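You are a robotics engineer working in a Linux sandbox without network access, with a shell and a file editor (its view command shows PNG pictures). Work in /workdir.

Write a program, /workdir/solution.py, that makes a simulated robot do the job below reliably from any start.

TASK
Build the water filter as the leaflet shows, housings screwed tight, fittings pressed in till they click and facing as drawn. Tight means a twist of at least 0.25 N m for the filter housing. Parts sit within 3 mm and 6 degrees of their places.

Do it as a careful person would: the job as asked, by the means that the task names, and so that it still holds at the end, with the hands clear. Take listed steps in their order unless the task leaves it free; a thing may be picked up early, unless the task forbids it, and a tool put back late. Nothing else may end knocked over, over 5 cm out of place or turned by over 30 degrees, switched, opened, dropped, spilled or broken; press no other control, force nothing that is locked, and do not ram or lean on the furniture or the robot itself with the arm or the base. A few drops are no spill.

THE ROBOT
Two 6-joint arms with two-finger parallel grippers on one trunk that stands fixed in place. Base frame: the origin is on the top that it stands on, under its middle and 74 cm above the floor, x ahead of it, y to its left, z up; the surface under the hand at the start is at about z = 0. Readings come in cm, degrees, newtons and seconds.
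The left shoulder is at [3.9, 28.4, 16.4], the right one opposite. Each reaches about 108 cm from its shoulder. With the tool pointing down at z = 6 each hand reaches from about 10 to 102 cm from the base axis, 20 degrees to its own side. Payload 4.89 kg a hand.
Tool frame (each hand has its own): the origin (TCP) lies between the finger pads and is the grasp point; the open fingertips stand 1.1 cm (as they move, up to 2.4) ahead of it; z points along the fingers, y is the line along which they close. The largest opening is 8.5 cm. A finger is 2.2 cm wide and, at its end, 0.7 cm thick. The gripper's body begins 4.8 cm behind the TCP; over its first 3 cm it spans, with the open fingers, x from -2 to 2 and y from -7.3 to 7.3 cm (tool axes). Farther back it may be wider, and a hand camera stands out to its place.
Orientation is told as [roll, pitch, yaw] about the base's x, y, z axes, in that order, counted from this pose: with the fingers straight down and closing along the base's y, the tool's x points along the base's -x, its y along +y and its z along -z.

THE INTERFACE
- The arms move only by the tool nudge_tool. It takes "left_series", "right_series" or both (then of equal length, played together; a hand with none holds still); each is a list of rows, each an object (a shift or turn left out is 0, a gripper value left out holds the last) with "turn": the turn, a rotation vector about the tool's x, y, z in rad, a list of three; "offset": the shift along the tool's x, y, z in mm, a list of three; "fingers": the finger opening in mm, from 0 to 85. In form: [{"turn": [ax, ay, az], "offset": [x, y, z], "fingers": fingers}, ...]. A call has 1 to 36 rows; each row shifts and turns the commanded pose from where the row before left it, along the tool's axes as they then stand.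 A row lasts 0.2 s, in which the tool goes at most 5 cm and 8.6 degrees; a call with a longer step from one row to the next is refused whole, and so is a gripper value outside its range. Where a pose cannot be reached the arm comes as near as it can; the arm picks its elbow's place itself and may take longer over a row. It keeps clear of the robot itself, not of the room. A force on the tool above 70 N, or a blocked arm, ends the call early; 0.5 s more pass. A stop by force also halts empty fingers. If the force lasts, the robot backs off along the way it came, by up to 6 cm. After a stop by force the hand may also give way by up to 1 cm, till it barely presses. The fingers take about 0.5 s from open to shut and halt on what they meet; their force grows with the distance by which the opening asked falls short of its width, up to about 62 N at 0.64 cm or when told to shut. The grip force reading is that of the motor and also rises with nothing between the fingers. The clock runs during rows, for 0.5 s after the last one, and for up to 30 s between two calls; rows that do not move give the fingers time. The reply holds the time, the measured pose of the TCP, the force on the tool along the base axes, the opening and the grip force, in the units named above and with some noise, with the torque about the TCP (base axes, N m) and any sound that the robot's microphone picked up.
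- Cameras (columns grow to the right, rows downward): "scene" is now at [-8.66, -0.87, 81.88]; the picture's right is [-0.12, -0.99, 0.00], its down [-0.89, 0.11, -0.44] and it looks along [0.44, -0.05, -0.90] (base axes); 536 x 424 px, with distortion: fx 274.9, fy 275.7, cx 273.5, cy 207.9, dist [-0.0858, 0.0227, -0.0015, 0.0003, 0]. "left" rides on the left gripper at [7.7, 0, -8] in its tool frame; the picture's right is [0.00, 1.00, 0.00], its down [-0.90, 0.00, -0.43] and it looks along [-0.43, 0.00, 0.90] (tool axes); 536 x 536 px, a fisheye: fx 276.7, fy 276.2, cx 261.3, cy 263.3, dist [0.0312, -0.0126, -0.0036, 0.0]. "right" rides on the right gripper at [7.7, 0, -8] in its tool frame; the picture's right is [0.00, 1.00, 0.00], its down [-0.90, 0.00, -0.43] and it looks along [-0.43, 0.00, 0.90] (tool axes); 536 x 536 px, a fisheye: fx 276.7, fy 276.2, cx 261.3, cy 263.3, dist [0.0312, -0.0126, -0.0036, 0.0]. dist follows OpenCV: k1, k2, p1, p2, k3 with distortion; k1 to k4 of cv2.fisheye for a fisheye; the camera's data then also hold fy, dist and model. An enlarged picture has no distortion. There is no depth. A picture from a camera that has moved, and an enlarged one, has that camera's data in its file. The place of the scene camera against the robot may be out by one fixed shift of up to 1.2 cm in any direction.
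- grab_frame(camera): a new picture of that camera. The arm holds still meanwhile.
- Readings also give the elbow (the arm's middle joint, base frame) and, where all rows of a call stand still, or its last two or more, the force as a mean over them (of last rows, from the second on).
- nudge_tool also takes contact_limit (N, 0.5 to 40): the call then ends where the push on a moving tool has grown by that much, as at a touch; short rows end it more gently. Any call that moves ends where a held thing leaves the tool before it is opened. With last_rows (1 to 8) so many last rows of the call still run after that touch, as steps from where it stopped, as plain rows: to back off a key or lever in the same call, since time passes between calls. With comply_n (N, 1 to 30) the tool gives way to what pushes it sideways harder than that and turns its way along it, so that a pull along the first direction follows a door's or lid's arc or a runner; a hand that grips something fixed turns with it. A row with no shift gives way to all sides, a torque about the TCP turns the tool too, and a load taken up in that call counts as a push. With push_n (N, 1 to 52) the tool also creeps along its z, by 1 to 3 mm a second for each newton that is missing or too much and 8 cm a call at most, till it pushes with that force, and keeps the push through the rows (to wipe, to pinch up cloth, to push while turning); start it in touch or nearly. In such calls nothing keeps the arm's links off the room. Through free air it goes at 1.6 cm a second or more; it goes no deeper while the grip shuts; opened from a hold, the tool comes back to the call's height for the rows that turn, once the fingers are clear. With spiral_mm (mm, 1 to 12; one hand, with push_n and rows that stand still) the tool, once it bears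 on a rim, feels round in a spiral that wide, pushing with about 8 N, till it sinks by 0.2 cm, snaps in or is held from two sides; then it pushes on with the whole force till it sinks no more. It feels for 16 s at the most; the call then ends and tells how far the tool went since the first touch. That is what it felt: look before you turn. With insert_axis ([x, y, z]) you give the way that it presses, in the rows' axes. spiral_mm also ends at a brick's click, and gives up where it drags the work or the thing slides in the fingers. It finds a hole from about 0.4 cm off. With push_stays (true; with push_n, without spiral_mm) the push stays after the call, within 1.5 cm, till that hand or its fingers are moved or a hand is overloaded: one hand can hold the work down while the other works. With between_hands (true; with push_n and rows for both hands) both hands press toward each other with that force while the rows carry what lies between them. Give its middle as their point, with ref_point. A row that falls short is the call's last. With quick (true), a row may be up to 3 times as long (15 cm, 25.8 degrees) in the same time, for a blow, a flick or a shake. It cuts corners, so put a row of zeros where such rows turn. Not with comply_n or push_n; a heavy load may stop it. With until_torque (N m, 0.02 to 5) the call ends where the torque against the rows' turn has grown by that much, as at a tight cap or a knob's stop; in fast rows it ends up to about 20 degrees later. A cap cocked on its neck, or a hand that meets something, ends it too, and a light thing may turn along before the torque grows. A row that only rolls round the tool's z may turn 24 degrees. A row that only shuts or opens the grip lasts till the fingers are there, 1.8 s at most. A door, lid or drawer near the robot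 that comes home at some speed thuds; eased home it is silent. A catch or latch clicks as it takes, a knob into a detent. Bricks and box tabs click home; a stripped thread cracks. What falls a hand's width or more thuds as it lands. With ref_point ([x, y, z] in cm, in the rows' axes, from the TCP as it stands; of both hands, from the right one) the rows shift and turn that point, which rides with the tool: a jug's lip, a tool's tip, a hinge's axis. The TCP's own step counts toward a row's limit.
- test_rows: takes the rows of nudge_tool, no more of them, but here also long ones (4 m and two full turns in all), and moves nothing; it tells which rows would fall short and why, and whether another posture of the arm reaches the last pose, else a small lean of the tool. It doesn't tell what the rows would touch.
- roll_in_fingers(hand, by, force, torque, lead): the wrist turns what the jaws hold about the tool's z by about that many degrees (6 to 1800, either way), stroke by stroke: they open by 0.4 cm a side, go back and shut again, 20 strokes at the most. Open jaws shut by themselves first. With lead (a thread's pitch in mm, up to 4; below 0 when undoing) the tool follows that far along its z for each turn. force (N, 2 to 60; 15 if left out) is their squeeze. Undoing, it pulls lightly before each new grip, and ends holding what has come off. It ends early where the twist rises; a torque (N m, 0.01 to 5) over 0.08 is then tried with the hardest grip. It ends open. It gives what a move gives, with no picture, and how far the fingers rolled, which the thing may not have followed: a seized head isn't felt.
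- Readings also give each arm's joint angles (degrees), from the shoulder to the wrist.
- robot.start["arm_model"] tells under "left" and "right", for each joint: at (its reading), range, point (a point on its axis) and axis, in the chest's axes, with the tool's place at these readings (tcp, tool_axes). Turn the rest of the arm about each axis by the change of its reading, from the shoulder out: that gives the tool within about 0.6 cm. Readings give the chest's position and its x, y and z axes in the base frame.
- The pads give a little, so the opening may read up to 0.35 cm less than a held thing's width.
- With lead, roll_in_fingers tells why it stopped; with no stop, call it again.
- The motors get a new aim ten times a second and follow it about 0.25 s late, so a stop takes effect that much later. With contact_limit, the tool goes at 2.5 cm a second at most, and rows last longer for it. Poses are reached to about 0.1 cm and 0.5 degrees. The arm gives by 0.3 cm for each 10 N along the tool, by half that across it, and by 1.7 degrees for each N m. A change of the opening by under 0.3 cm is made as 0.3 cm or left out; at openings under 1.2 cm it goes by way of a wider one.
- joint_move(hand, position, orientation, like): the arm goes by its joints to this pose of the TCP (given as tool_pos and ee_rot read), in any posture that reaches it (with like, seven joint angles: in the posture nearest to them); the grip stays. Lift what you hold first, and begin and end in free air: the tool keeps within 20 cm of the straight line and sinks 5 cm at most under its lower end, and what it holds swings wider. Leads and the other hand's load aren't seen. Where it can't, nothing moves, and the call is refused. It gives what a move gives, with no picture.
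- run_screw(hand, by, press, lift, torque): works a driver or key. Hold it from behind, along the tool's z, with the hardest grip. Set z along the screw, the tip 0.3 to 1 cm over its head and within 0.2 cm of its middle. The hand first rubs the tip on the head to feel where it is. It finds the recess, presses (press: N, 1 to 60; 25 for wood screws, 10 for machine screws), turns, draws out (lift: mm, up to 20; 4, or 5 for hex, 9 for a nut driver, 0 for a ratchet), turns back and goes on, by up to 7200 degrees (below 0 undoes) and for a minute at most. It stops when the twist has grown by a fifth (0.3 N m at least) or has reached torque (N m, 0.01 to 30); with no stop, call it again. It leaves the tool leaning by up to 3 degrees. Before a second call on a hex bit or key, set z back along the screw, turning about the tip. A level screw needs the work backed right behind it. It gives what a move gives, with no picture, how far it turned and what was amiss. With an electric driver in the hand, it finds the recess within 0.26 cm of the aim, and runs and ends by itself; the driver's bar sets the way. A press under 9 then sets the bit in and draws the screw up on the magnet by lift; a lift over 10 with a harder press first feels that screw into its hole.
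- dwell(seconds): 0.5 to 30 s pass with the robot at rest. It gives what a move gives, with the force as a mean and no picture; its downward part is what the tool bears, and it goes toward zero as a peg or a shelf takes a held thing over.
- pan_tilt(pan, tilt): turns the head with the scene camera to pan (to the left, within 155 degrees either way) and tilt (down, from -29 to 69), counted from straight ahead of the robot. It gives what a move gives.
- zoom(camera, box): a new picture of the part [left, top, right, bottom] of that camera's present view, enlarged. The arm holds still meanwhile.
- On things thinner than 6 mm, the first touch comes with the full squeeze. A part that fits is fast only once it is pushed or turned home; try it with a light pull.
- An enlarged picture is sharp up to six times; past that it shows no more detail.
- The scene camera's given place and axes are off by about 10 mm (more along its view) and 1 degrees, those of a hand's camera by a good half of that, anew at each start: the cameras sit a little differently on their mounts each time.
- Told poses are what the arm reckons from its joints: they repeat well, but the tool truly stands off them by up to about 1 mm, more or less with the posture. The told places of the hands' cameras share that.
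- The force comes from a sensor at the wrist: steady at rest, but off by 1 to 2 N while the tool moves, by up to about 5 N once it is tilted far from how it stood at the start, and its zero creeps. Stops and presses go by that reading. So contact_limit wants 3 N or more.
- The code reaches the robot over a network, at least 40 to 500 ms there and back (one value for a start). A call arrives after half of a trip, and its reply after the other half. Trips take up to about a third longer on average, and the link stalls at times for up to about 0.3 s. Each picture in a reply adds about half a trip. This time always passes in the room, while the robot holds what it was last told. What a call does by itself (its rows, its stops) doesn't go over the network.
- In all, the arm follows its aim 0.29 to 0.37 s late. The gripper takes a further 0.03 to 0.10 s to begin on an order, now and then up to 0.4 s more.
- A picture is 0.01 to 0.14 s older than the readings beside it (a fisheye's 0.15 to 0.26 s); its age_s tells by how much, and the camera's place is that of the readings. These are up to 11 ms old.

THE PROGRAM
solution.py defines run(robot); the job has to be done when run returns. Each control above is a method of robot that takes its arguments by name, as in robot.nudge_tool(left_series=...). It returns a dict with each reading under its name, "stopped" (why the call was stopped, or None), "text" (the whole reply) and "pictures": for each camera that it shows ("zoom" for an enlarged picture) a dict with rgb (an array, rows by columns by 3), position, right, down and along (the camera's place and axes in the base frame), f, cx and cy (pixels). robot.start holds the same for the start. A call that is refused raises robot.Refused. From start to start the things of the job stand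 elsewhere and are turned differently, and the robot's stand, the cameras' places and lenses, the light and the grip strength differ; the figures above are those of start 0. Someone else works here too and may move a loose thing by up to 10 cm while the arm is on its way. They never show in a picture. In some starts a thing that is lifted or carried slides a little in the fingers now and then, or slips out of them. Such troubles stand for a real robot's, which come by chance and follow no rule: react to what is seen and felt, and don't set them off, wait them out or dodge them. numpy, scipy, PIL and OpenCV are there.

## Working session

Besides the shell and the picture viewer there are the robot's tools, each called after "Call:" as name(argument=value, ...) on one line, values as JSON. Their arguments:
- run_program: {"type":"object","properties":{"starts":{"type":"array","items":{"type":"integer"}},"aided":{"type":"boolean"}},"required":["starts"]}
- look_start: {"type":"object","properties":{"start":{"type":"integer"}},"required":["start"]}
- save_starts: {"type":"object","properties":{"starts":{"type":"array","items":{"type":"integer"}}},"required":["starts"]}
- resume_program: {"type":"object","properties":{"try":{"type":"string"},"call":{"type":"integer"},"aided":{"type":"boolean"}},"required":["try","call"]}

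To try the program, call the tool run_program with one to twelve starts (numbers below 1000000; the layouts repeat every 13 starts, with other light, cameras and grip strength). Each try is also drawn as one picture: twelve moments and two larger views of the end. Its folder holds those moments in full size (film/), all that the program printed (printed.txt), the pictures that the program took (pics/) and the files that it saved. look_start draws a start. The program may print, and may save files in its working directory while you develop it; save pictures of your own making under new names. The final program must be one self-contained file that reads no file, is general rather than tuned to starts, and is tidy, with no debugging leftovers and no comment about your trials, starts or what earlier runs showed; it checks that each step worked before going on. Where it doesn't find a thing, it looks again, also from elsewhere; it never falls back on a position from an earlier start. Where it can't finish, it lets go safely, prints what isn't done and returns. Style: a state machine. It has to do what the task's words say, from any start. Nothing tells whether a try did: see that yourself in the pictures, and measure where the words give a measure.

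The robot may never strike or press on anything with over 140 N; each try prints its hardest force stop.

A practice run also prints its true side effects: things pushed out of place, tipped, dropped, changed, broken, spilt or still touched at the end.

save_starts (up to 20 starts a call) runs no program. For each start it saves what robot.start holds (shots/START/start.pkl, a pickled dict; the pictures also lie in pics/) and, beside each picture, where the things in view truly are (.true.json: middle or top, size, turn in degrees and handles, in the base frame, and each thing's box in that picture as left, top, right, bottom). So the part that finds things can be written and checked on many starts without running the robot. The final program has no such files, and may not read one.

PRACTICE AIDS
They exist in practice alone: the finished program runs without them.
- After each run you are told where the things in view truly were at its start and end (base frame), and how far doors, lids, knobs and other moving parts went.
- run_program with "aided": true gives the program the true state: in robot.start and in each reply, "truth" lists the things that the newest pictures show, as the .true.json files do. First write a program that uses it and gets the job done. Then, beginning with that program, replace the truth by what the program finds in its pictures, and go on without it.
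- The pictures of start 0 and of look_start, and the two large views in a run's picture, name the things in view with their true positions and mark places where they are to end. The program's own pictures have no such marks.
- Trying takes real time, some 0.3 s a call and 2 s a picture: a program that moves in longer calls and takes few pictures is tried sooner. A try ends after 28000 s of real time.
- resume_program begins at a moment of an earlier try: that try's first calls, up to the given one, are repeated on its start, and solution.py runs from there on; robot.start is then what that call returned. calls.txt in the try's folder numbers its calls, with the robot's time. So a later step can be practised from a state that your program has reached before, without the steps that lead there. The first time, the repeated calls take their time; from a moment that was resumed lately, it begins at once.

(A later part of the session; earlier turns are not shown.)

```bash
cd /workdir && cat src/00_head.py src/10_geometry.py src/20_parts.py
```

```text
"""Builds the water filter of the leaflet.

Lengths are in cm, angles in degrees, forces in N. A pose is a 4 x 4 matrix in the robot's base
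frame. Every part has its own frame: z points up as it sits in the finished filter, and the origin
is at its foot.
"""
import itertools

import cv2
import numpy as np
from scipy import ndimage
from scipy.spatial.transform import Rotation

# ------------------------------------------------------------------------------------- geometry

X, Y, Z = np.eye(3)


def unit(v):
    v = np.asarray(v, float)
    return v / np.maximum(np.linalg.norm(v, axis=-1, keepdims=True), 1e-9)


def turn(axis, degrees):
    return cv2.Rodrigues(unit(axis) * np.radians(degrees))[0]


def turn_vector(R):
    """The rotation vector of R, in degrees."""
    return np.degrees(Rotation.from_matrix(R).as_rotvec())


def angle(a, b):
    return np.degrees(np.arccos(np.clip(unit(a) @ unit(b), -1, 1)))


def angle_about(axis, a, b):
    """The turn about a unit axis that takes a to b."""
    return np.degrees(np.arctan2(np.cross(a, b) @ axis, a @ b - (a @ axis) * (b @ axis)))


def swing(a, b):
    """The smallest rotation that takes direction a to direction b."""
    axis = np.cross(a, b)
    return turn(axis if np.linalg.norm(axis) > 1e-9 else across(a), angle(a, b))


def across(a):
    return unit(np.cross(a, X if abs(unit(a)[0]) < 0.7 else Y))


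def wrap(degrees):
    return (degrees + 180) % 360 - 180


def pose(position=(0, 0, 0), R=None):
    T = np.eye(4)
    T[:3, 3] = position
    if R is not None:
        T[:3, :3] = R
    return T


def flat_pose(x, y, yaw, z=0.0):
    return pose((x, y, z), turn(Z, yaw))


def inverse(T):
    return pose(-T[:3, :3].T @ T[:3, 3], T[:3, :3].T)


def carry(T, points):
    return np.asarray(points, float) @ T[:3, :3].T + T[:3, 3]


def shifted(T, shift):
    return pose(T[:3, 3] + shift, T[:3, :3])


def pivoted(T, R, point):
    return pose(point + R @ (T[:3, 3] - point), R @ T[:3, :3])


def twisted(T, twist, point):
    """T shifted by twist[:3] and turned about the point by twist[3:] (radians)."""
    return shifted(pivoted(T, cv2.Rodrigues(np.array(twist[3:]))[0], point), twist[:3])


def tube(start, end, radius, end_radius=None, bore=0.0, edges=True):
    """A cylinder, cone or pipe. Without edges only its sides show as lines in a picture."""
    return np.r_[start, end, radius, radius if end_radius is None else end_radius, bore, edges]


def lathe(profile, at=(0, 0, 0), axis=Z, bore=0.0):
    """The tubes of a turned body, from its (height, radius) corners."""
    at, axis = np.array(at, float), np.array(axis, float)
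    return [tube(at + axis * z0, at + axis * z1, r0, r1, bore)
            for (z0, r0), (z1, r1) in zip(profile, profile[1:]) if z1 > z0]


def box(low, high):
    return np.r_[np.minimum(low, high), np.maximum(low, high)]


class Shape:
    """A rigid body made of tubes and boxes, with printed circles (centre, normal, radius) and lines."""

    def __init__(self, tubes=(), boxes=(), circles=(), lines=(), box_edges=False, step=0.25):
        tubes = np.reshape(tubes, (-1, 10))
        self.boxes = np.reshape(boxes, (-1, 6))
        self.start, self.axis = tubes[:, :3], unit(tubes[:, 3:6] - tubes[:, :3])
        self.length = np.linalg.norm(tubes[:, 3:6] - tubes[:, :3], axis=1)
        self.radii, self.bore, self.step = tubes[:, 6:8], tubes[:, 8], step
        self.circles, self.lines = list(circles), list(lines)
        for row, axis in zip(tubes[tubes[:, 9] > 0], self.axis[tubes[:, 9] > 0]):
            self.circles += [(centre, axis, r) for centre, outer in ((row[:3], row[6]), (row[3:6], row[7]))
                             for r in (outer, row[8]) if r > 0]
        if box_edges:
            for low_high in self.boxes:
                corners = np.array(list(itertools.product(*low_high.reshape(2, 3).T)))
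                self.lines += [(corners[i], corners[i | bit]) for i in range(8) for bit in (1, 2, 4)
                               if not i & bit]
        reach = self.radii.max(axis=1)[:, None] * np.sqrt(np.clip(1 - self.axis ** 2, 0, 1))
        hull = np.vstack([end + side * reach for end in (tubes[:, :3], tubes[:, 3:6]) for side in (-1, 1)]
                         + [self.boxes.reshape(-1, 3), np.reshape(self.lines, (-1, 3))])
        self.centre, self.extent = (hull.min(axis=0) + hull.max(axis=0)) / 2, np.ptp(hull, axis=0) / 2
        self.size = np.linalg.norm(self.extent)
        self._creases = self._skin = None

    def creases(self):
        """Points on the fixed lines of the shape, and the lines' directions there."""
        if self._creases is None:
            found = [np.zeros((0, 6))]
            for centre, axis, radius in self.circles:
                a = np.linspace(0, 2 * np.pi, max(14, int(6.3 * radius / self.step)), endpoint=False)[:, None]
                out = np.cos(a) * across(axis) + np.sin(a) * np.cross(axis, across(axis))
                found.append(np.c_[centre + radius * out, np.cross(axis, out)])
            for a, b in np.reshape(self.lines, (-1, 2, 3)):
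                n = max(2, int(np.linalg.norm(b - a) / self.step))
                found.append(np.c_[a + (np.arange(n)[:, None] + 0.5) / n * (b - a), np.tile(unit(b - a), (n, 1))])
            found = np.vstack(found)
            self._creases = found[np.sort(np.unique(found[:, :3].round(3) + 0.0, axis=0, return_index=True)[1])]
        return self._creases

    def contour(self, eye):
        """The points of all lines that may show from the eye, and the lines' directions."""
        found = [self.creases()]
        for start, axis, length, (r0, r1) in zip(self.start, self.axis, self.length, self.radii):
            sight = eye - start
            height, out = sight @ axis, sight - (sight @ axis) * axis
            cos = (r0 + (r1 - r0) * height / length) / max(np.linalg.norm(out), 1e-6)
            n = int(round(length / self.step))
            if abs(cos) < 0.98 and n:
                part = (np.arange(n)[:, None] + 0.5) / n
                for side in (-1, 1):
                    rim = cos * unit(out) + side * np.sqrt(1 - cos * cos) * np.cross(axis, unit(out))
                    line = axis * length + (r1 - r0) * rim
                    found.append(np.c_[start + r0 * rim + part * line, np.tile(unit(line), (n, 1))])
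        found = np.vstack(found)
        return found[:, :3], found[:, 3:]

    def first_hit(self, eye, points, slim=0.0):
        """Where the rays from the eye first meet the shape: 1 is at the point, inf is nowhere."""
        ray = points - eye
        hit = np.full(len(points), np.inf)
        if len(self.start):
            sight = eye - self.start
            height, climb = (sight * self.axis).sum(axis=1), ray @ self.axis.T
            climb = np.where(np.abs(climb) < 1e-9, 1e-9, climb)
            a = np.maximum((ray * ray).sum(axis=1)[:, None] - climb ** 2, 1e-9)
            middle = (climb * height - ray @ sight.T) / a
            miss = (sight * sight).sum(axis=1) - height ** 2 - a * middle ** 2
            outer = np.sqrt(np.maximum((self.radii.min(axis=1) - slim) ** 2 - miss, 0) / a)
            inner = np.sqrt(np.maximum(((self.bore + slim) * (self.bore > 0)) ** 2 - miss, 0) / a)
            t0, t1 = (slim - height) / climb, (self.length - slim - height) / climb
            enter = np.maximum(middle - outer, np.minimum(t0, t1))
            leave = np.minimum(middle + outer, np.maximum(t0, t1))
            enter = np.where(np.abs(enter - middle) < inner, middle + inner, enter)
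            hit = np.where((enter < leave) & (enter > 0), enter, np.inf).min(axis=1)
        if len(self.boxes):
            ray = np.where(np.abs(ray) < 1e-9, 1e-9, ray)[:, None]
            t0, t1 = (self.boxes[:, :3] + slim - eye) / ray, (self.boxes[:, 3:] - slim - eye) / ray
            enter, leave = np.minimum(t0, t1).max(axis=2), np.maximum(t0, t1).min(axis=2)
            hit = np.minimum(hit, np.where((enter < leave) & (enter > 0), enter, np.inf).min(axis=1))
        return hit

    def distance(self, points):
        """The signed distance of points from the shape."""
        best = np.full(len(points), np.inf)
        if len(self.start):
            height = points @ self.axis.T - (self.start * self.axis).sum(axis=1)
            square = ((points * points).sum(axis=1)[:, None] - 2 * points @ self.start.T
                      + (self.start * self.start).sum(axis=1))
            off = np.sqrt(np.maximum(square - height ** 2, 0))
            radius = self.radii[:, 0] + np.diff(self.radii)[:, 0] * np.clip(height / self.length, 0, 1)
            side = np.maximum(off - radius, np.where(self.bore > 0, self.bore, -np.inf) - off)
            end = np.abs(height - self.length / 2) - self.length / 2
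            best = (np.hypot(np.maximum(side, 0), np.maximum(end, 0))
                    + np.minimum(np.maximum(side, end), 0)).min(axis=1)
        for low_high in self.boxes:
            out = np.maximum(low_high[:3] - points, points - low_high[3:])
            best = np.minimum(best, np.linalg.norm(np.maximum(out, 0), axis=1) + np.minimum(out.max(axis=1), 0))
        return best

    def skin(self):
        """Points spread over the outside of the tubes, as balls of no size."""
        if self._skin is None:
            found = []
            for start, axis, length, (r0, r1) in zip(self.start, self.axis, self.length, self.radii):
                a = np.linspace(0, 2 * np.pi, max(8, int(9 * max(r0, r1))), endpoint=False)[:, None]
                out = np.cos(a) * across(axis) + np.sin(a) * np.cross(axis, across(axis))
                found += [start + axis * length * part + (r0 + (r1 - r0) * part) * out
                          for part in np.linspace(0, 1, 2 + int(length / 1.2))]
            self._skin = np.pad(np.unique(np.vstack(found).round(3) + 0.0, axis=0), ((0, 0), (0, 1)))
        return self._skin


def gaps(balls, bodies, cap=4.0, table=True):
    """How far each ball (x, y, z, radius) keeps from the table and from the bodies (shape, pose)."""
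    flat = balls.reshape(-1, 4)
    best = np.minimum(flat[:, 2] - flat[:, 3] if table else np.full(len(flat), cap), cap)
    for shape, T in bodies:
        local = carry(inverse(T), flat[:, :3])
        near = np.flatnonzero((np.abs(local - shape.centre) - shape.extent).max(axis=1) - flat[:, 3] < best)
        if len(near):
            best[near] = np.minimum(best[near], shape.distance(local[near]) - flat[near, 3])
    return best.reshape(balls.shape[:-1])


def posed(balls, poses):
    """The balls at each of the poses."""
    poses = np.asarray(poses)
    centres = balls[:, :3] @ poses[:, :3, :3].transpose(0, 2, 1) + poses[:, None, :3, 3]
    return np.concatenate([centres, np.broadcast_to(balls[:, 3:], centres.shape[:2] + (1,))], axis=2)


# ---------------------------------------------------------------------------------------- parts

SLAB_TOP, BOSS_TOP, SOCKET_TOP, BOARD_TOP = 3.2, 5.0, 4.6, 1.0
STAGES = {'white': -8.5, 'black': 0.0, 'green': 8.5}
PORTS = {'elbow': (-14.3, -2.4), 'gauge': (-14.3, 2.4), 'knob': (14.3, -2.7), 'spout': (14.3, 2.0)}


def base_shape():
    tubes, circles = [], []
    for x in STAGES.values():
        tubes += lathe([(SLAB_TOP, 2.2), (BOSS_TOP, 2.2)], (x, 0, 0), bore=1.825)
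        tubes += lathe([(SLAB_TOP, 0.625), (4.53, 0.625), (4.65, 0.505)], (x, 0, 0))
        circles.append((np.array([x, -3.7, 3.25]), Z, 0.714))
    for port, outer, bore in (('elbow', 1.0, 0.575), ('gauge', 0.85, 0.425), ('spout', 1.1, 0.675)):
        tubes += lathe([(SLAB_TOP, outer), (SOCKET_TOP - 0.08, outer)], PORTS[port] + (0,), bore=bore)
        tubes.append(tube(PORTS[port] + (SOCKET_TOP - 0.08,), PORTS[port] + (SOCKET_TOP,), outer))
    tubes += lathe([(SLAB_TOP, 0.9), (3.84, 0.9), (3.84, 0.4), (4.95, 0.4), (5.05, 0.3)], PORTS['knob'] + (0,))
    return Shape(tubes, [box((-17, -4.8, 0), (17, 4.8, SLAB_TOP))], circles)


def board_shape(holders, rail_middle, rail_gap, rail_length):
    x, y = rail_middle
    rails = [box((x + side * rail_gap - 0.28, y - rail_length, BOARD_TOP), (x + side * rail_gap + 0.28, y + rail_length, 1.8))
             for side in (-1, 1)]
    return Shape([tube((x, y, BOARD_TOP), (x, y, top), r, bore=bore) for x, y, top, r, bore in holders],
                 [box((-12, -12, 0), (12, 12, BOARD_TOP))] + rails, box_edges=True, step=0.4)


def spout_shape():
    bend = np.radians(np.arange(0, 181, 20))
    way = [(0, 0, 4.2)] + [(3 - 3 * np.cos(a), 0, 13.15 + 3 * np.sin(a)) for a in bend] + [(6, 0, 11.7)]
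    return Shape(lathe([(0, 0.55), (0.1, 0.65), (1.2, 0.65), (1.2, 1.0), (3.2, 1.0), (4.2, 0.5)])
                 + [tube(a, b, 0.5, edges=False) for a, b in zip(way, way[1:])], circles=[(np.array(way[-1]), Z, 0.5)])


BASE = base_shape()
BOARDS = {'left': board_shape([(-0.2, y, 2.0, 1.0, 0.65) for y in (-7.8, 0, 7.8)], (-7.8, 0), 1.5, 11.1),
          'right': board_shape([(-7.8, 6, 2.6, 0.95, 0.575), (-7.8, 0, 2.6, 0.78, 0.425), (-0.5, 7.2, 3.6, 1.4, 1.05)],
                               (-7.8, -7.4), 0.95, 2.4)}
GASKET = Shape(lathe([(0, 2.68), (0.5, 2.68)], bore=2.25), step=0.2)
CARTRIDGE = Shape(lathe([(0, 1.65), (8.5, 1.65)], bore=0.675), step=0.2)
PLUG = Shape(lathe([(0, 0.52), (0.1, 0.62), (0.8, 0.62), (0.8, 1.49), (1.1, 1.49), (1.1, 0.79), (2.3, 0.79)]), step=0.12)
HOUSING = Shape(lathe([(0, 2.63), (1.9, 2.63)], bore=2.25) + lathe([(1.9, 2.63), (9.5, 2.63), (10, 2.15)]))
ELBOW = Shape(lathe([(0, 0.47), (0.08, 0.55), (1.2, 0.55), (1.2, 1.0), (3.9, 1.0), (4.2, 0.7)])
              + [tube((0.7, 0, 3.03), (2.8, 0, 3.03), 0.79, edges=False), tube((2.8, 0, 3.03), (3.08, 0, 3.03), 0.6)],
              circles=[(np.array([2.8, 0, 3.03]), X, 0.79)], step=0.15)
GAUGE = Shape(lathe([(0, 0.38), (1.2, 0.38)]) + [tube((0, 0, 1.2), (0, 0, 2.4), 0.66, edges=False),
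                                                 tube((-0.85, 0, 4.2), (0.85, 0, 4.2), 1.89)], step=0.15)
KNOB = Shape(lathe([(0, 1.22), (1.85, 1.22), (2.0, 1.1)]), circles=[(np.zeros(3), Z, 0.45)], step=0.13)
COLLAR = Shape(lathe([(0, 1.65), (0.95, 1.65)], bore=1.14), step=0.15)
SPOUT = spout_shape()
```

```bash
cd /workdir && cat src/30_vision.py src/40_arm.py
```

```text
# --------------------------------------------------------------------------------------- vision

class Camera:
    """What has been learnt about one camera: how it sits off its told place, and its white."""

    def __init__(self, name, lens):
        self.name, self.lens = name, lens
        self.fix = np.eye(4)
        self.white = np.maximum(np.percentile(lens['rgb'].reshape(-1, 3), 85, axis=0), 20.0)

    def box_around(self, told, point, width):
        """The part of the full picture that shows a ball of that width around the point."""
        lens = self.lens
        centre = carry(inverse(told @ self.fix), point)
        a = np.linspace(0, 2 * np.pi, 12, endpoint=False)[:, None]
        rim = centre + width / 2 * (np.cos(a) * across(centre) + np.sin(a) * np.cross(unit(centre), across(centre)))
        off = np.linalg.norm(rim[:, :2], axis=1)
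        theta = np.minimum(np.arctan2(off, rim[:, 2]), 1.0)
        r = theta if lens['model'] == 'fisheye' else np.tan(theta)
        r = r * (1 + lens['dist'][0] * r ** 2 + lens['dist'][1] * r ** 4)
        pixels = unit(rim[:, :2]) * r[:, None] * (lens['f'], lens['fy']) + (lens['cx'], lens['cy'])
        middle, half = (pixels.min(axis=0) + pixels.max(axis=0)) / 2, max(np.ptp(pixels, axis=0).max() / 2, 45)
        limit = np.array(lens['rgb'].shape[1::-1])
        half = np.minimum(half, limit / 2)
        middle = np.clip(middle, half, limit - half)
        return [int(v) for v in np.r_[middle - half, middle + half]]


def told_pose(picture):
    axes = np.array([picture['right'], picture['down'], picture['along']]).T
    return pose(picture['position'], Rotation.from_matrix(axes).as_matrix())


class View:
    """An enlarged picture, with the pieces of the robot (shape, pose) that may stand in it."""

    def __init__(self, camera, picture, robot_pieces=()):
        self.camera, self.robot_pieces = camera, list(robot_pieces)
        self.told, self.rgb = told_pose(picture), picture['rgb']
        self.f, self.middle = picture['f'], np.array([picture['cx'], picture['cy']])
        self.limit = np.array(self.rgb.shape[1::-1]) - 1
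        self.tones = cv2.GaussianBlur(np.log(self.rgb.astype(np.float32) + 16), (0, 0), 0.9)
        self.cache = {}

    @property
    def T(self):
        return self.told @ self.camera.fix

    @property
    def eye(self):
        return self.T[:3, 3]

    def project(self, points):
        local = carry(inverse(self.T), points)
        return local[..., :2] / np.maximum(local[..., 2:], 0.1) * self.f + self.middle

    def on_plane(self, pixels, height):
        """The points at that height which show at the pixels."""
        flat = (np.asarray(pixels, float) - self.middle) / self.f
        ray = np.concatenate([flat, np.ones(flat.shape[:-1] + (1,))], axis=-1) @ self.T[:3, :3].T
        return self.eye + ray * (height - self.eye[2]) / np.minimum(ray[..., 2:], -1e-3)

    def inside(self, pixels, border=3):
        return ((pixels > border) & (pixels < self.limit - border)).all(axis=-1)

    def hidden(self, points, others=()):
        """Which points lie behind the robot or behind one of the other bodies (shape, pose)."""
        behind = np.zeros(len(points), bool)
        for shape, T in list(others) + self.robot_pieces:
            back = inverse(T)
            behind |= shape.first_hit(carry(back, self.eye), carry(back, points), -0.05) < 0.999
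        return behind


def sample(image, pixels):
    pixels = np.asarray(pixels, np.float32)
    return cv2.remap(image, pixels[..., 0], pixels[..., 1], cv2.INTER_LINEAR, borderMode=cv2.BORDER_REPLICATE)


class Outline:
    """The lines of a shape that show in a view, as points in the shape's frame.

    side is 1 or -1 where a line parts the shape from what lies behind it (the sign tells on which
    side the shape is), and 0 on inner lines."""

    def __init__(self, view, shape, T, others=()):
        self.view = view
        eye = carry(inverse(T), view.eye)
        points, along = shape.contour(eye)
        normal = np.cross(along, unit(points - eye))
        keep = (np.linalg.norm(normal, axis=1) > 0.15) & view.inside(view.project(carry(T, points)))
        keep[keep] = shape.first_hit(eye, points[keep], 0.025) > 1
        self.expected = max(keep.sum(), 1)
        keep[keep] = ~view.hidden(carry(T, points[keep]), others)
        self.points, self.along = points[keep], along[keep]
        nudge = 0.16 * unit(normal[keep])
        self.side = (np.isfinite(shape.first_hit(eye, self.points - nudge)).astype(int)
                     - np.isfinite(shape.first_hit(eye, self.points + nudge)))

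    def match(self, T, reach, tint=None):
        """Looks across each line for the nearest clear edge, about `reach` far.

        With a tint (weights of red, green and blue), an outer line only takes an edge at which the
        tint is higher on the shape's side. Returns the points, the directions in which they have
        to move, how far, and how clear the edge was."""
        view, points = self.view, carry(T, self.points)
        if not len(points):
            return points, points, np.zeros(0), np.zeros(0)
        normal = unit(np.cross(self.along @ T[:3, :3].T, points - view.eye))
        pixels = view.project(points)
        forward = unit(view.project(points + 0.01 * self.along @ T[:3, :3].T) - pixels)
        stride = (view.project(points + 0.01 * normal) - pixels) / 0.01
        sideways = forward[:, ::-1] * (1, -1)
        scale = (stride * sideways).sum(axis=1)
        sideways, scale = sideways * np.sign(scale)[:, None], np.abs(scale)
        spread = np.maximum(reach * scale, 1.2)[:, None]
        half = int(min(2.5 * spread.max(), 70)) + 3
        steps = np.arange(-half, half + 1.0)
        line = pixels[:, None] + sideways[:, None] * steps[:, None]
        tones = sum(sample(view.tones, line + shift * forward[:, None]) for shift in (-1.7, 0, 1.7)) / 3
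        rise = tones[:, 2:] - tones[:, :-2]
        strength = np.linalg.norm(rise, axis=2)
        peak = (strength[:, 1:-1] >= strength[:, 2:]) & (strength[:, 1:-1] > strength[:, :-2])
        clear = peak * strength[:, 1:-1] ** 2 / (strength[:, 1:-1] ** 2 + EDGE_STRENGTH ** 2)
        if tint is not None:
            agrees = -self.side[:, None] * (rise[:, 1:-1] @ unit(tint)) / (strength[:, 1:-1] + 1e-6)
            clear = clear * np.where(self.side[:, None] == 0, 1, np.clip(0.4 + 2.5 * agrees, 0.1, 1))
        rows = np.arange(len(points))
        best = (clear * np.exp(-0.5 * (steps[2:-2] / spread) ** 2)).argmax(axis=1)
        before, here, after = (strength[rows, best + k] for k in range(3))
        offset = steps[2:-2][best] + np.clip((after - before) / np.maximum(4 * here - 2 * (before + after), 1e-6), -1, 1)
        weight = clear[rows, best] * np.exp(-0.5 * (offset / (1.5 * spread[:, 0])) ** 2)
        return points, normal, offset / scale, weight


EDGE_STRENGTH = 0.06


def robust_solve(lever, miss, weight, reach, stiffness, drift):
    """The step that best moves edge points by `miss`, against springs that hold the unknowns at home."""
    step = np.zeros(lever.shape[1])
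    for width in (2.0, 1.0, 0.6):
        w = weight / (1 + ((miss - lever @ step) / (width * reach)) ** 2) / max(reach, 0.08) ** 2
        step = np.linalg.solve(lever.T @ (w[:, None] * lever) + np.diag(stiffness),
                               lever.T @ (w * miss) - stiffness * drift)
    return step


def fit(shape, T, views, reaches, slack, others=(), tint=None, axes=None):
    """Moves a shape until its lines lie on the edges of the views.

    slack tells how far it may be off: three shifts and three turns, along the given axes."""
    axes = np.eye(3) if axes is None else axes
    stiffness = 4 / (np.array(slack, float) * np.repeat([1, np.pi / 180], 3) + 1e-6) ** 2
    drift = np.zeros(6)
    for reach in reaches:
        outlines = [Outline(view, shape, T, others) for view in views]
        for _ in range(2):
            points, normal, miss, weight = map(np.concatenate, zip(*(o.match(T, reach, tint) for o in outlines)))
            centre = carry(T, shape.centre)
            lever = np.c_[normal @ axes, np.cross(points - centre, normal) @ axes]
            step = robust_solve(lever, miss, weight, reach, stiffness, drift)
            drift += step
            T = twisted(T, np.r_[axes @ step[:3], axes @ step[3:]], centre)
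    return T


def agreement(shape, T, views, others=(), tint=None, reach=0.05):
    """The share of a shape's visible lines that lie on edges, and the share that is visible."""
    outlines = [Outline(view, shape, T, others) for view in views]
    weight = np.concatenate([o.match(T, reach, tint)[3] for o in outlines])
    worth = np.concatenate([np.where(o.side == 0, 0.5, 1) for o in outlines])
    return weight @ worth / (worth.sum() + 5), len(weight) / sum(o.expected for o in outlines)


def calibrate(camera, base, views, marks, reaches, others=()):
    """Finds how a hand's camera sits on its mount, together with the pose of the filter base.

    marks are (view, shape, pose) of lines whose place is known: those of the finger pads."""
    stiffness = 4 / np.r_[2, 2, 0.1, [1.0] * 3, [0.02] * 3] ** 2
    drift = np.zeros(9)
    for reach in reaches:
        outlines = [(Outline(view, BASE, base, others), None) for view in views]
        outlines += [(Outline(view, shape, T), T) for view, shape, T in marks]
        for _ in range(2):
            levers, misses, weights = [], [], []
            for outline, known in outlines:
                points, normal, miss, weight = outline.match(base if known is None else known, reach)
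                axes, eye = outline.view.T[:3, :3], outline.view.eye
                on_base = np.c_[normal[:, :2], np.cross(points - base[:3, 3], normal)[:, 2]] * (known is None)
                levers.append(np.c_[on_base, -normal @ axes, -np.cross(points - eye, normal) @ axes])
                misses.append(miss)
                weights.append(weight)
            step = robust_solve(np.vstack(levers), np.concatenate(misses), np.concatenate(weights), reach,
                                stiffness, drift)
            drift += step
            base = twisted(base, np.r_[step[:2], 0, 0, 0, step[2]], base[:3, 3])
            camera.fix = camera.fix @ twisted(np.eye(4), step[3:], np.zeros(3))
    return base


# ------------------------------------------------------------------------------------ the arms

DOWN = np.diag([-1.0, 1.0, -1.0])
PAD_LENGTH, PAD_HALF_WIDTH, WIDEST = 3.75, 1.1, 8.5
CAMERA_MOUNT = pose((7.7, 0, -8), np.array([[0, 1, 0], [-0.9015, 0, -0.4329], [-0.4329, 0, 0.9015]]).T)
ROW_SHIFT, ROW_TURN, ROWS_PER_CALL = 4.6, 8.2, 36


def fingertip(opening):
    """How far the fingertips stand ahead of the TCP."""
    return np.sqrt(5.715 ** 2 - (opening / 2 - 0.535) ** 2) - 3.265


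def pad_marks(opening):
    """The lines of the finger pads that show sharply to the hand's own camera."""
    lines = np.array([[(1.1, 0.145, -3.6), (1.1, 0.145, -0.4)], [(1.1, 0.655, -3.4), (1.1, 0.655, -0.5)],
                      [(-1.1, 0, -3.5), (-1.1, 0, -0.5)], [(1.1, 0.1, -0.3), (1.1, 0.6, -0.3)],
                      [(1.1, 0.2, -3.69), (1.1, 0.6, -3.69)]]) + (0, opening / 2, fingertip(opening))
    return Shape(lines=np.vstack([lines, lines * (1, -1, 1)]), step=0.06)


class Gripper:
    """The gripper at one opening: as a shape that hides things, and as balls that may not touch any."""

    _known = {}

    @classmethod
    def at(cls, opening):
        opening = round(float(np.clip(opening, 0, WIDEST)) * 20) / 20
        if opening not in cls._known:
            cls._known[opening] = cls(opening)
        return cls._known[opening]

    def __init__(self, opening):
        y, tip = opening / 2, fingertip(opening)
        knuckle, pivot = np.array([0, y + 0.8, tip - 4.5]), np.array([0, 1.3, -8.0])
        elbow = np.array([0, y + 2.75, tip - 5.25])
        crank = np.array([0, np.interp(opening, (0, 4, 8.5), (5.8, 6.3, 6.6)), -6.5 - 0.29 * opening])
        pad = [(x, y + dy, tip - dz, 0) for x in (-1.1, -0.37, 0.37, 1.1) for dy in (0, 0.7)
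               for dz in (0, 0.55, 1.2, 2.0, 2.9, PAD_LENGTH)]
        finger = [(x, y + 1.35, tip - dz, 0) for x in (-0.8, 0, 0.8) for dz in (0.75, 1.5, 2.4, 3.3)]
        for start, end, count, spread in ((knuckle, pivot, 6, (-1.3, 0, 1.3)), (knuckle, elbow, 3, (-0.7, 0.7)),
                                          (elbow, crank, 5, (-0.6, 0.6))):
            for k, centre in enumerate(np.linspace(start, end, count)):
                finger += [np.r_[centre + X * x * (0.65 if k == 0 else 1), 0.65] for x in spread]
        finger += [(0, 1, -6.4, 1.6), (0, 2.4, -8.5, 2.1), (-3.9, 0.8, -9.9, 1.7), (-3.9, 0.8, -11.3, 1.7),
                   (8.2, 0.9, -10.2, 1.95), (2.3, 1.6, -11.7, 1.3), (-2.3, 1.6, -11.7, 1.3)]
        half = np.vstack([pad, finger])
        self.balls = np.vstack([half, half * (1, -1, 1, 1), [(5.3, 0, -12, 1)],
                                [(0, 0, z, 4) for z in (-13.5, -16, -19, -22)]])
        self.hull = self.balls[(self.balls[:, 3] > 1) | (np.arange(len(self.balls)) % 3 == 0)]
        self.on_pad = np.zeros(len(self.balls), bool)
        self.on_pad[:len(pad)] = self.on_pad[len(half):len(half) + len(pad)] = True
        boxes = [box((-1.15, s * y, tip - PAD_LENGTH - 0.5), (1.15, s * (y + 1.4), tip)) for s in (-1, 1)]
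        boxes.append(box((-2, -2.6, -11), (2, 2.6, -4.8)))
        tubes = [tube((a + X * x) * (1, s, 1), (b + X * x) * (1, s, 1), 0.75) for s in (-1, 1)
                 for a, b, x in ((knuckle, pivot, 1.25), (knuckle, pivot, 0), (knuckle, elbow, 0.7), (elbow, crank, 0.6))]
        self.shape = Shape(tubes, boxes)


class Link:
    """The line to the robot. It keeps the newest readings."""

    def __init__(self, robot):
        self.robot, self.readings = robot, robot.start

    def call(self, tool, **arguments):
        reply = getattr(self.robot, tool)(**arguments)
        if 'left_tool_pos' in reply:
            self.readings = reply
        return reply


class Arm:
    """One arm: its readings, its kinematics, and moves along given poses."""

    def __init__(self, link, side):
        self.link, self.side = link, side
        start = link.robot.start
        model, self.real = start['arm_model'][side], [0, 1, 3, 4, 5, 6]
        chest = pose(start['chest position'], np.array(start['chest axes']).T)
        self.points = carry(chest, model['point'])[self.real]
        self.axes = unit(np.array(model['axis'])[self.real] @ chest[:3, :3].T)
        self.zero, self.limits = np.array(model['at'])[self.real], np.array(model['range'])[self.real]
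        self.home = chest @ pose(model['tcp'], Rotation.from_matrix(np.array(model['tool_axes']).T).as_matrix())
        p, a = self.points, self.axes
        self.wrist = p[5] + a[5] * ((p[4] - p[5]) @ a[5])
        self.outward = 1 if side == 'left' else -1
        self.aim, self.opening = self.T, self.width
        self.camera = Camera(side, start['pictures'][side])

    def reading(self, name):
        return np.array(self.link.readings[f'{self.side}_{name}'], float)

    @property
    def T(self):
        return pose(self.reading('tool_pos'), Rotation.from_euler('xyz', self.reading('ee_rot'), True).as_matrix() @ DOWN)

    @property
    def q(self):
        return self.reading('joint angles')[self.real]

    @property
    def width(self):
        return float(self.reading('grip_width'))

    def joints(self, T, margin=4.0):
        """The joint angles for a tool pose in the arm's usual posture; None if it can't be taken."""
        p, a = self.points, self.axes
        G = T @ inverse(self.home)
        wrist = carry(G, self.wrist)
        out, offset = (wrist - p[0]) * (1, 1, 0), (self.wrist - p[0]) @ a[1]
        if np.linalg.norm(out) < abs(offset) + 3:
            return None
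        lean = np.degrees(np.arccos(offset / np.linalg.norm(out)))
        t0 = angle_about(a[0], a[1], out) - lean * np.sign(angle_about(a[0], a[1], self.wrist - p[0]))
        back = turn(a[0], -t0)
        wrist, R = p[0] + back @ (wrist - p[0]), back @ G[:3, :3]
        hinge = np.cross(a[1], R @ a[5])
        if np.linalg.norm(hinge) < 0.25:
            return None
        bend = angle_about(a[1], a[4], unit(hinge) * np.sign(a[4] @ np.cross(a[1], a[5])))
        level = turn(a[1], bend)
        t4 = angle_about(a[4], a[5], level.T @ R @ a[5])
        t5 = angle_about(a[5], a[4], turn(a[4], -t4) @ level.T @ R @ a[4])
        upper, fore, span = (v - a[1] * (v @ a[1]) for v in
                             (p[2] - p[1], p[3] - p[2], wrist + level @ (p[3] - self.wrist) - p[1]))
        cos = (span @ span - upper @ upper - fore @ fore) / (2 * np.linalg.norm(upper) * np.linalg.norm(fore))
        if abs(cos) > 0.97:
            return None
        rest = angle_about(a[1], upper, fore)
        fold = np.sign(rest) * np.degrees(np.arccos(cos)) - rest
        t1 = angle_about(a[1], upper + turn(a[1], fold) @ fore, span)
        q = self.zero + [t0, t1, fold * np.sign(a[2] @ a[1]), (bend - t1 - fold) * np.sign(a[3] @ a[1]), t4, t5]
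        middle = self.limits.mean(axis=1)
        q = middle + wrap(q - middle)
        return q if ((q > self.limits[:, 0] + margin) & (q < self.limits[:, 1] - margin)).all() else None

    def bones(self, q):
        """The links as (start, end, radius), from the foot to the wrist."""
        p, frames, G = self.points, [], np.eye(4)
        for point, axis, degrees in zip(p, self.axes, q - self.zero):
            G = G @ pivoted(np.eye(4), turn(axis, degrees), point)
            frames.append(G)
        shoulder, elbow, forearm, hinge, wrist = (carry(frames[k], v) for k, v in
                                                  ((0, p[1]), (1, p[2]), (2, p[3]), (3, p[4]), (4, self.wrist)))
        upper = carry(frames[1], p[2] + self.axes[1] * ((p[1] - p[2]) @ self.axes[1]))
        return [(p[0] * (1, 1, 0), p[0], 7.0), (p[0], shoulder, 7.0), (shoulder, upper, 6.0), (upper, elbow, 6.5),
                (elbow, forearm, 4.6), (forearm, hinge, 4.6), (hinge - 0.15 * (wrist - hinge), wrist, 4.6)]

    def pieces(self):
        """The arm and its gripper as they now stand, as (shape, pose)."""
        links = Shape([tube(a - r * unit(b - a), b + r * unit(b - a), r) for a, b, r in self.bones(self.q)])
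        return [(links, np.eye(4)), (Gripper.at(self.width).shape, self.T)]

    def solids(self):
        """The arm and a generous cover of its gripper, which the other arm has to keep clear of."""
        return self.pieces()[:1] + [(Shape([tube((2, 0, -24), (2, 0, 4), 10)]), self.T)]

    def rolled(self, T, last_joint):
        """T turned about the tool's z so that the last joint stands at that angle."""
        q = self.joints(T, -6)
        if q is None:
            return None
        return T @ pose(R=turn(Z, (last_joint - q[5]) * np.sign(self.axes[5] @ self.home[:3, 2])))

    def line(self, A, B, spacing=1.5):
        """Poses along the straight way from A to B, on which the last joint stays within its range."""
        qa, qb = self.joints(A, -6), self.joints(B, -6)
        if qa is None or qb is None:
            return None
        tilt = turn_vector(swing(A[:3, 2], B[:3, 2]))
        n = int(max(np.linalg.norm(B[:3, 3] - A[:3, 3]) / spacing, np.linalg.norm(tilt) / 2.5,
                    abs(qb[5] - qa[5]) / 2.5)) + 1
        poses = []
        for s in np.arange(1, n) / n:
            R = Rotation.from_rotvec(tilt * s, True).as_matrix() @ A[:3, :3]
            poses.append(self.rolled(pose(A[:3, 3] + s * (B[:3, 3] - A[:3, 3]), R), qa[5] + s * (qb[5] - qa[5])))
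            if poses[-1] is None:
                return None
        return poses + [B]

    def rows(self, poses, opening=None):
        rows, last = [], self.aim
        for T in poses:
            step = inverse(last) @ T
            rows.append({'offset': (10 * step[:3, 3]).tolist(), 'turn': np.radians(turn_vector(step[:3, :3])).tolist()})
            if opening is not None:
                rows[-1]['fingers'] = 10 * float(np.clip(opening, 0, WIDEST))
            last = T
        return rows

    def play(self, poses, opening=None, **options):
        """Moves through the poses, one row each. Returns the last reply."""
        for k in range(0, len(poses), ROWS_PER_CALL):
            batch = poses[k:k + ROWS_PER_CALL]
            reply = self.link.call('nudge_tool', **{self.side + '_series': self.rows(batch, opening)}, **options)
            self.opening = self.opening if opening is None else opening
            self.aim = batch[-1]
            if reply['stopped'] or 'measured one' in reply['text'] or 'out of reach' in reply['text'] or 'push_n' in options or 'comply_n' in options:
                self.aim = self.T
                break
        return reply

    def straight(self, T, stride=2.5, opening=None, rest=0, **options):
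        """A short straight move, followed by `rest` rows of standing still."""
        A = self.aim
        spin = turn_vector(A[:3, :3].T @ T[:3, :3])
        n = int(max(np.linalg.norm(T[:3, 3] - A[:3, 3]) / stride, np.linalg.norm(spin) / ROW_TURN)) + 1
        poses = [pose(A[:3, 3] + s * (T[:3, 3] - A[:3, 3]), A[:3, :3] @ Rotation.from_rotvec(spin * s, True).as_matrix())
                 for s in np.arange(1, n + 1) / n]
        return self.play(poses + [T] * rest, opening, **options)

    def settle(self, T):
        """Moves to a pose close by, and makes up for what the readings show to be left over."""
        self.straight(T, rest=1)
        for _ in range(2):
            error = inverse(self.T) @ T
            if np.linalg.norm(error[:3, 3]) < 0.05 and np.linalg.norm(turn_vector(error[:3, :3])) < 0.3:
                break
            self.aim = self.T
            self.straight(T, rest=1)

    def fingers(self, opening):
        return self.play([self.aim], opening)


def bone_balls(bones):
    return np.vstack([np.c_[np.linspace(a, b, n), np.full(n, r)] for a, b, r in bones
                      for n in [2 + int(np.linalg.norm(b - a) / r + 0.01)]])


def bone_gap(balls, bones):
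    """The least distance between balls and bones."""
    start, end, radius = (np.array(v) for v in zip(*bones))
    span, sight = end - start, balls[:, None, :3] - start
    part = np.clip((sight * span).sum(axis=2) / (span * span).sum(axis=1), 0, 1)
    return (np.linalg.norm(sight - part[..., None] * span, axis=2) - radius - balls[:, 3:]).min()


def paced(start, poses, strides):
    """Picks from closely spaced poses those that make rows of at most the given strides."""
    rows, last = [], start
    for T, ahead, stride in zip(poses, poses[1:], strides):
        step = inverse(last) @ ahead
        if np.linalg.norm(step[:3, 3]) > stride or np.linalg.norm(turn_vector(step[:3, :3])) > ROW_TURN:
            rows.append(T)
            last = T
    return rows + poses[-1:]
```

```bash
cd /workdir && cat src/50_motion.py exp/d2.py exp/e9.py
```

```text
# ------------------------------------------------------------------------ moving among things

MAST = Shape([tube((0, 0, 0), (0, 0, 5), 5.0), tube((-3.5, 0, 10), (-11, 0, 80), 3.0)], [box((-8, -2.5, 4), (3, 2.5, 13))])
WAY_MARGIN, LINK_MARGIN = 1.3, 2.0


class Trouble(Exception):
    """A step did not go as planned."""


class World:
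    """What is known about the table: the filter base, the boards, the parts, and the room around."""

    def __init__(self):
        self.base, self.boards, self.things, self.room = None, {}, [], []

    def bodies(self, *without):
        fixed = [(BOARDS[side], T) for side, T in self.boards.items()] + [(BASE, self.base)]
        return fixed + [(thing.kind.shape, thing.T) for thing in self.things if thing not in without]


class Hand(Arm):
    """An arm that finds its own way among the things, with or without a load."""

    def __init__(self, link, side, world):
        super().__init__(link, side)
        self.world, self.other = world, None
        self.held, self.grip = None, None

    def link_gaps(self, poses):
        """How far the arm keeps from the room and the robot at each pose; None if one can't be taken."""
        hull, links, own = Gripper.at(WIDEST).hull, [], []
        for T, gripper in zip(poses, posed(hull, poses)):
            q = self.joints(T)
            if q is None:
                return None
            bones = self.bones(q)
            links.append(np.vstack([bone_balls(bones[2:]), gripper]))
            own.append(min(bone_gap(gripper, bones[:3] + bones[4:5]), bone_gap(bone_balls(bones[5:]), bones[:3])))
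        links = np.array(links)
        links_only = gaps(links[:, :-len(hull)], self.world.bodies(self.held)).min(axis=1)
        room = gaps(links, self.world.room + [(MAST, np.eye(4))] + self.other.solids(), table=False).min(axis=1)
        return np.minimum(np.minimum(own, links_only), room)

    def can_take(self, poses):
        found = self.link_gaps(poses)
        return found is not None and found.min() >= LINK_MARGIN

    def tool_gaps(self, poses, opening, load=None, without=()):
        """How far the gripper and its load (thing, pose in the tool's frame) keep from the things."""
        balls = Gripper.at(opening).balls
        if load is not None:
            balls, without = np.vstack([balls, posed(load[0].kind.shape.skin(), [load[1]])[0]]), (*without, load[0])
        return gaps(posed(balls, poses), self.world.bodies(*without) + self.world.room).min(axis=1)

    def routes(self, A, B, opening, load=None):
        """Clear ways from A to B, the low ones first, each as the poses of its rows."""
        ends = self.tool_gaps([A, B], opening, load)
        link_ends = self.link_gaps([A, B])
        link_need = min(LINK_MARGIN, link_ends.min() - 0.3) if link_ends is not None else LINK_MARGIN
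        low, high = sorted((A[2, 3], B[2, 3]))
        heights = [h for h in np.r_[np.arange(low + 3, high, 4), high + np.array([0, 2.5, 5, 8, 12, 16, 21, 27])] if h < 50]
        vias = [[]] + [[shifted(T, Z * (h - T[2, 3])) for T in (A, B) if T[2, 3] < h] for h in heights]
        for h in (max(high, 24), max(high, 34), 42):
            rise = [shifted(T, Z * max(h - T[2, 3], 0)) for T in (A, B)]
            vias += [[rise[0]] + [shifted(T, X * (x - T[0, 3])) for T in rise] + [rise[1]] for x in (32, 40)]
        for via in vias:
            stops = [A] + via + [B]
            legs = [self.line(a, b) for a, b in zip(stops, stops[1:])]
            if any(leg is None for leg in legs):
                continue
            poses = sum(legs, [])
            places = np.array(poses)[:, :3, 3]
            need = np.minimum(WAY_MARGIN, np.minimum(*(gap - 0.1 + 0.2 * np.linalg.norm(places - T[:3, 3], axis=1)
                                                       for gap, T in zip(ends, (A, B)))))
            free = self.tool_gaps(poses, opening, load)
            if (free < need).any():
                continue
            links = self.link_gaps(poses)
            if links is not None and links.min() >= link_need:
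                strides = np.clip(1.3 * np.minimum(free, links + 0.5), 1.5, ROW_SHIFT)
                rows, start = [], A
                for leg in legs:
                    rows += paced(start, leg, strides[:len(leg)])
                    start, strides = leg[-1], strides[len(leg):]
                yield rows

    def route(self, A, B, opening, load=None):
        return next(self.routes(A, B, opening, load), None)

    def travel(self, T, opening=None, rest=1):
        """Goes to T by a clear way. Returns False, without moving, if there is none."""
        load = (self.held, self.grip) if self.held else None
        for rows in itertools.islice(self.routes(self.aim, T, max(opening or 0, self.width), load), 4):
            probe = [rows[k] for k in np.unique(np.linspace(0, len(rows) - 1, ROWS_PER_CALL).round().astype(int))]
            if 'fall short' not in self.link.call('test_rows', **{self.side + '_series': self.rows(probe)})['text']:
                self.expect_free(self.play(rows + [T] * rest, opening))
                return True
        return False

    @staticmethod
    def expect_free(reply):
        if reply['stopped'] or 'out of reach' in reply['text']:
            raise Trouble(f"the move ended early ({reply['stopped'] or 'out of reach'})")



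import pickle,time,types
np.set_printoptions(suppress=True,precision=2,linewidth=170)
def show(T): return '%s tilt %.1f yaw %.1f'%(T[:3,3].round(2),angle(T[:3,2],Z),np.degrees(np.arctan2(T[1,0],T[0,0])))
def tool_down(yaw): return turn(Z,yaw)@DOWN
def extra(r): return ' | '.join(l for l in r['text'].split('\n') if l and not l.split(':')[0].strip().startswith(('left_','right_','time_s','chest','head','left joints','right joints')))[:420]
def brief(r,h): return 'z%.2f F%s T%s w%.2f g%.0f %s'%(r[h+'_tool_pos'][2],np.array(r[h+'_force']),np.array(r[h+'_wrist_torque']),r[h+'_grip_width'],r[h+'_grip_force'],extra(r))
class Th:
    def __init__(s,shape,T): s.kind=types.SimpleNamespace(shape=shape); s.T=T
SH=dict(gasket=GASKET,cartridge=CARTRIDGE,plug=PLUG,housing=HOUSING,elbow=ELBOW,gauge=GAUGE,collar=COLLAR,spout=SPOUT)
class Dev:
    def __init__(s,robot,start,state=None):
        st=pickle.load(open('/workdir/shots/%d/start.pkl'%start,'rb')); s.world=World()
        s.link=Link(types.SimpleNamespace(start=st)); s.arms={h:Hand(s.link,h,s.world) for h in('left','right')}; s.link.robot=robot; s.link.readings=robot.start; s.log=[]
        s.S=pickle.load(open(state,'rb')) if state else {}
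        for h,a in s.arms.items(): a.aim=a.T; a.opening=a.width; a.camera.fix=s.S.get('fix'+h,np.eye(4)); a.other=s.arms['left' if h=='right' else 'right']
        s.TT=robot.start['truth']; b=s.get('base')[0]; s.world.base=flat_pose(*b['centre'][:2],b['yaw'])
        for t in s.TT:
            n=t['name'].split()[-1]
            if n in SH: s.world.things.append(Th(SH[n],pose(np.array(t['centre'])-SH[n].centre)) if t.get('tilt',0)<20 else Th(Shape([tube((0,0,0),(0,0,2*t['centre'][2]-1),max(t['size'])/2)]),pose(t['centre'][:2]+[0]))); s.world.things[-1].name=t['name']
        s.world.room=[(Shape(boxes=[box((53,-20,0),(70,30,12)),box((60,-20,0),(75,30,27)),box((-50,58,0),(100,70,100))]),np.eye(4))]
    def get(s,n): return sorted([t for t in s.TT if n in t['name']],key=lambda t:t['centre'][1])
    def thing(s,c): return min(s.world.things,key=lambda t:np.linalg.norm(t.T[:2,3]-c[:2]))
    def go(s,h,T,opening=None,rest=2):
        if not s.arms[h].travel(T,opening,rest): raise Trouble('no way '+show(T))
    def zoom(s,h,P,w,name):
        a=s.arms[h]
        pic=s.link.call('zoom',camera=h,box=a.camera.box_around(a.T@CAMERA_MOUNT,np.array(P,float),w))['pictures']['zoom']
        s.log.append(dict(name=name,hand=h,pic=pic,T={k:b.T for k,b in s.arms.items()},q={k:b.q for k,b in s.arms.items()},w=a.width))
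        cv2.imwrite(name+'.png',pic['rgb'][...,::-1])
        return View(a.camera,pic,[p for b in s.arms.values() for p in b.pieces()])
    def look(s,h,P,dist,az,el,name,w):
        for da in(0,30,-30,60,-60,90,-90,130,-130,180):
            R=turn(Z,az+da+180)@turn(Y,25.65-el)@DOWN; al=R@CAMERA_MOUNT[:3,2]; T=pose(np.array(P)-al*dist-R@CAMERA_MOUNT[:3,3],R)
            if s.arms[h].can_take([T]) and s.arms[h].travel(T,rest=2): return s.zoom(h,P,w,name)
        raise Trouble('no look')
    def calib(s,h):
        B=s.world.base; a=s.arms[h]; c=carry(B,[0,0,4]); a.fingers(5)
        vs=[s.look(h,c+[4,0,0],dist,az,el,f'{h}cal{i}',w) for i,(az,el,dist,w) in enumerate([(180,0,45,40),(100,35,38,38),(260,35,38,38)])]
        s.go(h,pose([28,14*a.outward,32],DOWN)); m=s.zoom(h,carry(a.T,[0,0,.5]),10,h+'pad'); m.robot_pieces=[]
        B=calibrate(a.camera,B,vs,[],[1,.6,.4,.25,.15,.08]); B=calibrate(a.camera,B,vs,[(m,pad_marks(a.width),a.T)],[.12,.08,.05,.04])
        print('calib',h,show(B),a.camera.fix[:3,3],turn_vector(a.camera.fix[:3,:3]),np.array(agreement(BASE,B,vs))); s.S['B'+h]=s.world.base=B; s.S['fix'+h]=a.camera.fix; return B
    def near(s,h,shape,T,name,slack=(.5,.5,.05,1,1,5),tint=None,d=26):
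        c=carry(T,shape.centre); vs=[s.look(h,c,d,az,el,f'{name}{i}',2.4*shape.size+2) for i,(az,el) in enumerate(((180,0),(180+40*s.arms[h].outward,20)))]
        T=fit(shape,T,vs,[.3,.15,.08,.05],slack,tint=tint); print(name,show(T),np.array(agreement(shape,T,vs,tint=tint))); return T
    def inhand(s,h,name,tint=None,slack=(.4,.1,.2,3,6,3)):
        a=s.arms[h]; G=a.grip; shape=a.held.kind.shape; T=a.T@G; v=s.zoom(h,carry(T,shape.centre),2.4*shape.size+2,name)
        T=fit(shape,T,[v],[.2,.1,.05,.04],slack,tint=tint,axes=a.T[:3,:3]); G2=inverse(a.T)@T
        print(name,'shift',G2[:3,3]-G[:3,3],'turn',turn_vector(G2[:3,:3]@G[:3,:3].T),np.array(agreement(shape,T,[v],tint=tint))); a.grip=G2; return G2
    def save(s): pickle.dump(s.log,open('log.pkl','wb')); pickle.dump(s.S,open('S.pkl','wb'))
def err(a,T): e=inverse(T)@a.T; return '%s %s'%(e[:3,3],turn_vector(e[:3,:3]))
def vertical(a,T,z,**k): return a.straight(shifted(T,Z*(z-T[2,3])),**k)
def relfit(d,h,Q,name,tint=None,slack=(.3,.15,.2,4,6,4),w=13):
    a=d.arms[h]; shape=a.held.kind.shape; T=a.T@a.grip; v=d.zoom(h,carry(d.world.base,Q)+Z*1.5,w,name); B0=d.world.base
    oth=[(t.kind.shape,t.T) for t in d.world.things if t is not a.held]
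    T2=fit(shape,T,[v],[.15,.08,.05,.03],slack,tint=tint,axes=a.T[:3,:3]); a.grip=inverse(a.T)@T2
    B=d.world.base=fit(BASE,B0,[v],[.15,.08,.05,.03],(.3,.3,.2,.3,.3,1),others=oth+[(shape,T2)])
    print(name,'part',a.T[:3,:3].T@(T2[:3,3]-T[:3,3]),turn_vector(a.T[:3,:3].T@T2[:3,:3]@T[:3,:3].T@a.T[:3,:3]),'%.2f'%agreement(shape,T2,[v],tint=tint)[0],'base',carry(B,Q)-carry(B0,Q),'%.2f'%agreement(BASE,B,[v],oth+[(shape,T2)])[0],'rel',carry(inverse(B),T2[:3,3])-Q)
def aim_part(a,goal):
    T=a.aim@a.grip; T2=pose(goal[:3,3],swing(T[:3,2],goal[:3,2])@T[:3,:3]); return T2@inverse(a.grip)
def run(robot):
    d=Dev(robot,0,'/workdir/runs/013_start0/S.pkl'); h='left'; a=d.arms[h]
    d.go('right',pose([40,-42,40],DOWN)); d.world.base=d.S['Bleft']
    for i,(x,depth,tilt) in enumerate([(-8.5,.22,0),(0,.33,5),(8.5,.3,0)]):
        g=d.get('gasket')[i]; th=d.thing(g['centre']); T=th.T
        C=[]
        for yaw in range(-180,180,15):
            for s in(-1,1):
                R=tool_down(yaw); P=pose(T[:3,3]+s*2.4*R[:,1]+Z*(.5-depth+fingertip(.6)),R); ps=[P,shifted(P,Z*3)]
                if a.can_take(ps): C.append((min(a.tool_gaps(ps,1.6,without=[th]).min(),.25)+min(a.link_gaps(ps).min(),3)*.01+.1*min(1.5,gaps(posed(Gripper.at(1.6).balls[Gripper.at(1.6).balls[:,3]>0],ps),d.world.bodies(th)).min())-abs(yaw-40)*1e-4,yaw,s))
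        _,yaw,s=max(C); print('gasket',i,max(C)); R=tool_down(yaw); grasp=lambda T: pose(T[:3,3]+s*2.4*R[:,1]+Z*(.5-depth+fingertip(.6)),R)
        d.go(h,shifted(grasp(T),Z*2.5),1.6)
        v=d.zoom(h,T[:3,3],9,f'p{i}'); T=th.T=fit(GASKET,T,[v],[.25,.12,.06,.03],(.5,.5,.2,.3,.3,.1),tint=(1,-1,0)); print(show(T)); P=grasp(T)
        a.settle(shifted(P,Z*.6)); a.straight(P,rest=1); print('close',brief(a.fingers(0),h)); a.held=th; a.grip=inverse(a.T)@T
        print('lift',brief(vertical(a,P,P[2,3]+2,rest=2),h)); d.inhand(h,f'h{i}',(1,-1,0),slack=(.3,.3,.2,6,6,6)); print('bite',fingertip(.6)-(a.grip[2,3]-.5))
        Q=np.array([x,0,BOSS_TOP]); G=a.grip; R=tool_down(40); d.go(h,pose(carry(d.world.base,Q)+Z*1.5-R@G[:3,3],R))
        relfit(d,h,Q,f'r{i}',(1,-1,0))
        def goal(z,off=0):
            far=unit((a.aim@a.grip)[:3,3]-a.aim[:3,3]-Z*((a.aim@a.grip)[2,3]-a.aim[2,3]))
            return aim_part(a,d.world.base@pose(Q+Z*z)@pose(R=d.world.base[:3,:3].T@turn(np.cross(Z,far),tilt)@d.world.base[:3,:3]))
        a.settle(goal(.6)); relfit(d,h,Q,f's{i}',(1,-1,0),slack=(.05,.05,.05,1,1,1)); a.settle(goal(.3))
        r=a.straight(goal(-.7),stride=.1,contact_limit=5); print(brief(r,h)[:70],'ring z',carry(inverse(d.world.base),(a.T@a.grip)[:3,3])-Q); d.zoom(h,carry(d.world.base,Q),9,f't{i}')
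        a.fingers(1.4); a.held=None; th.T=d.world.base@pose([x,0,3.2]); vertical(a,a.aim,10,rest=2); d.zoom(h,carry(d.world.base,Q),9,f'u{i}')
    d.save()
```

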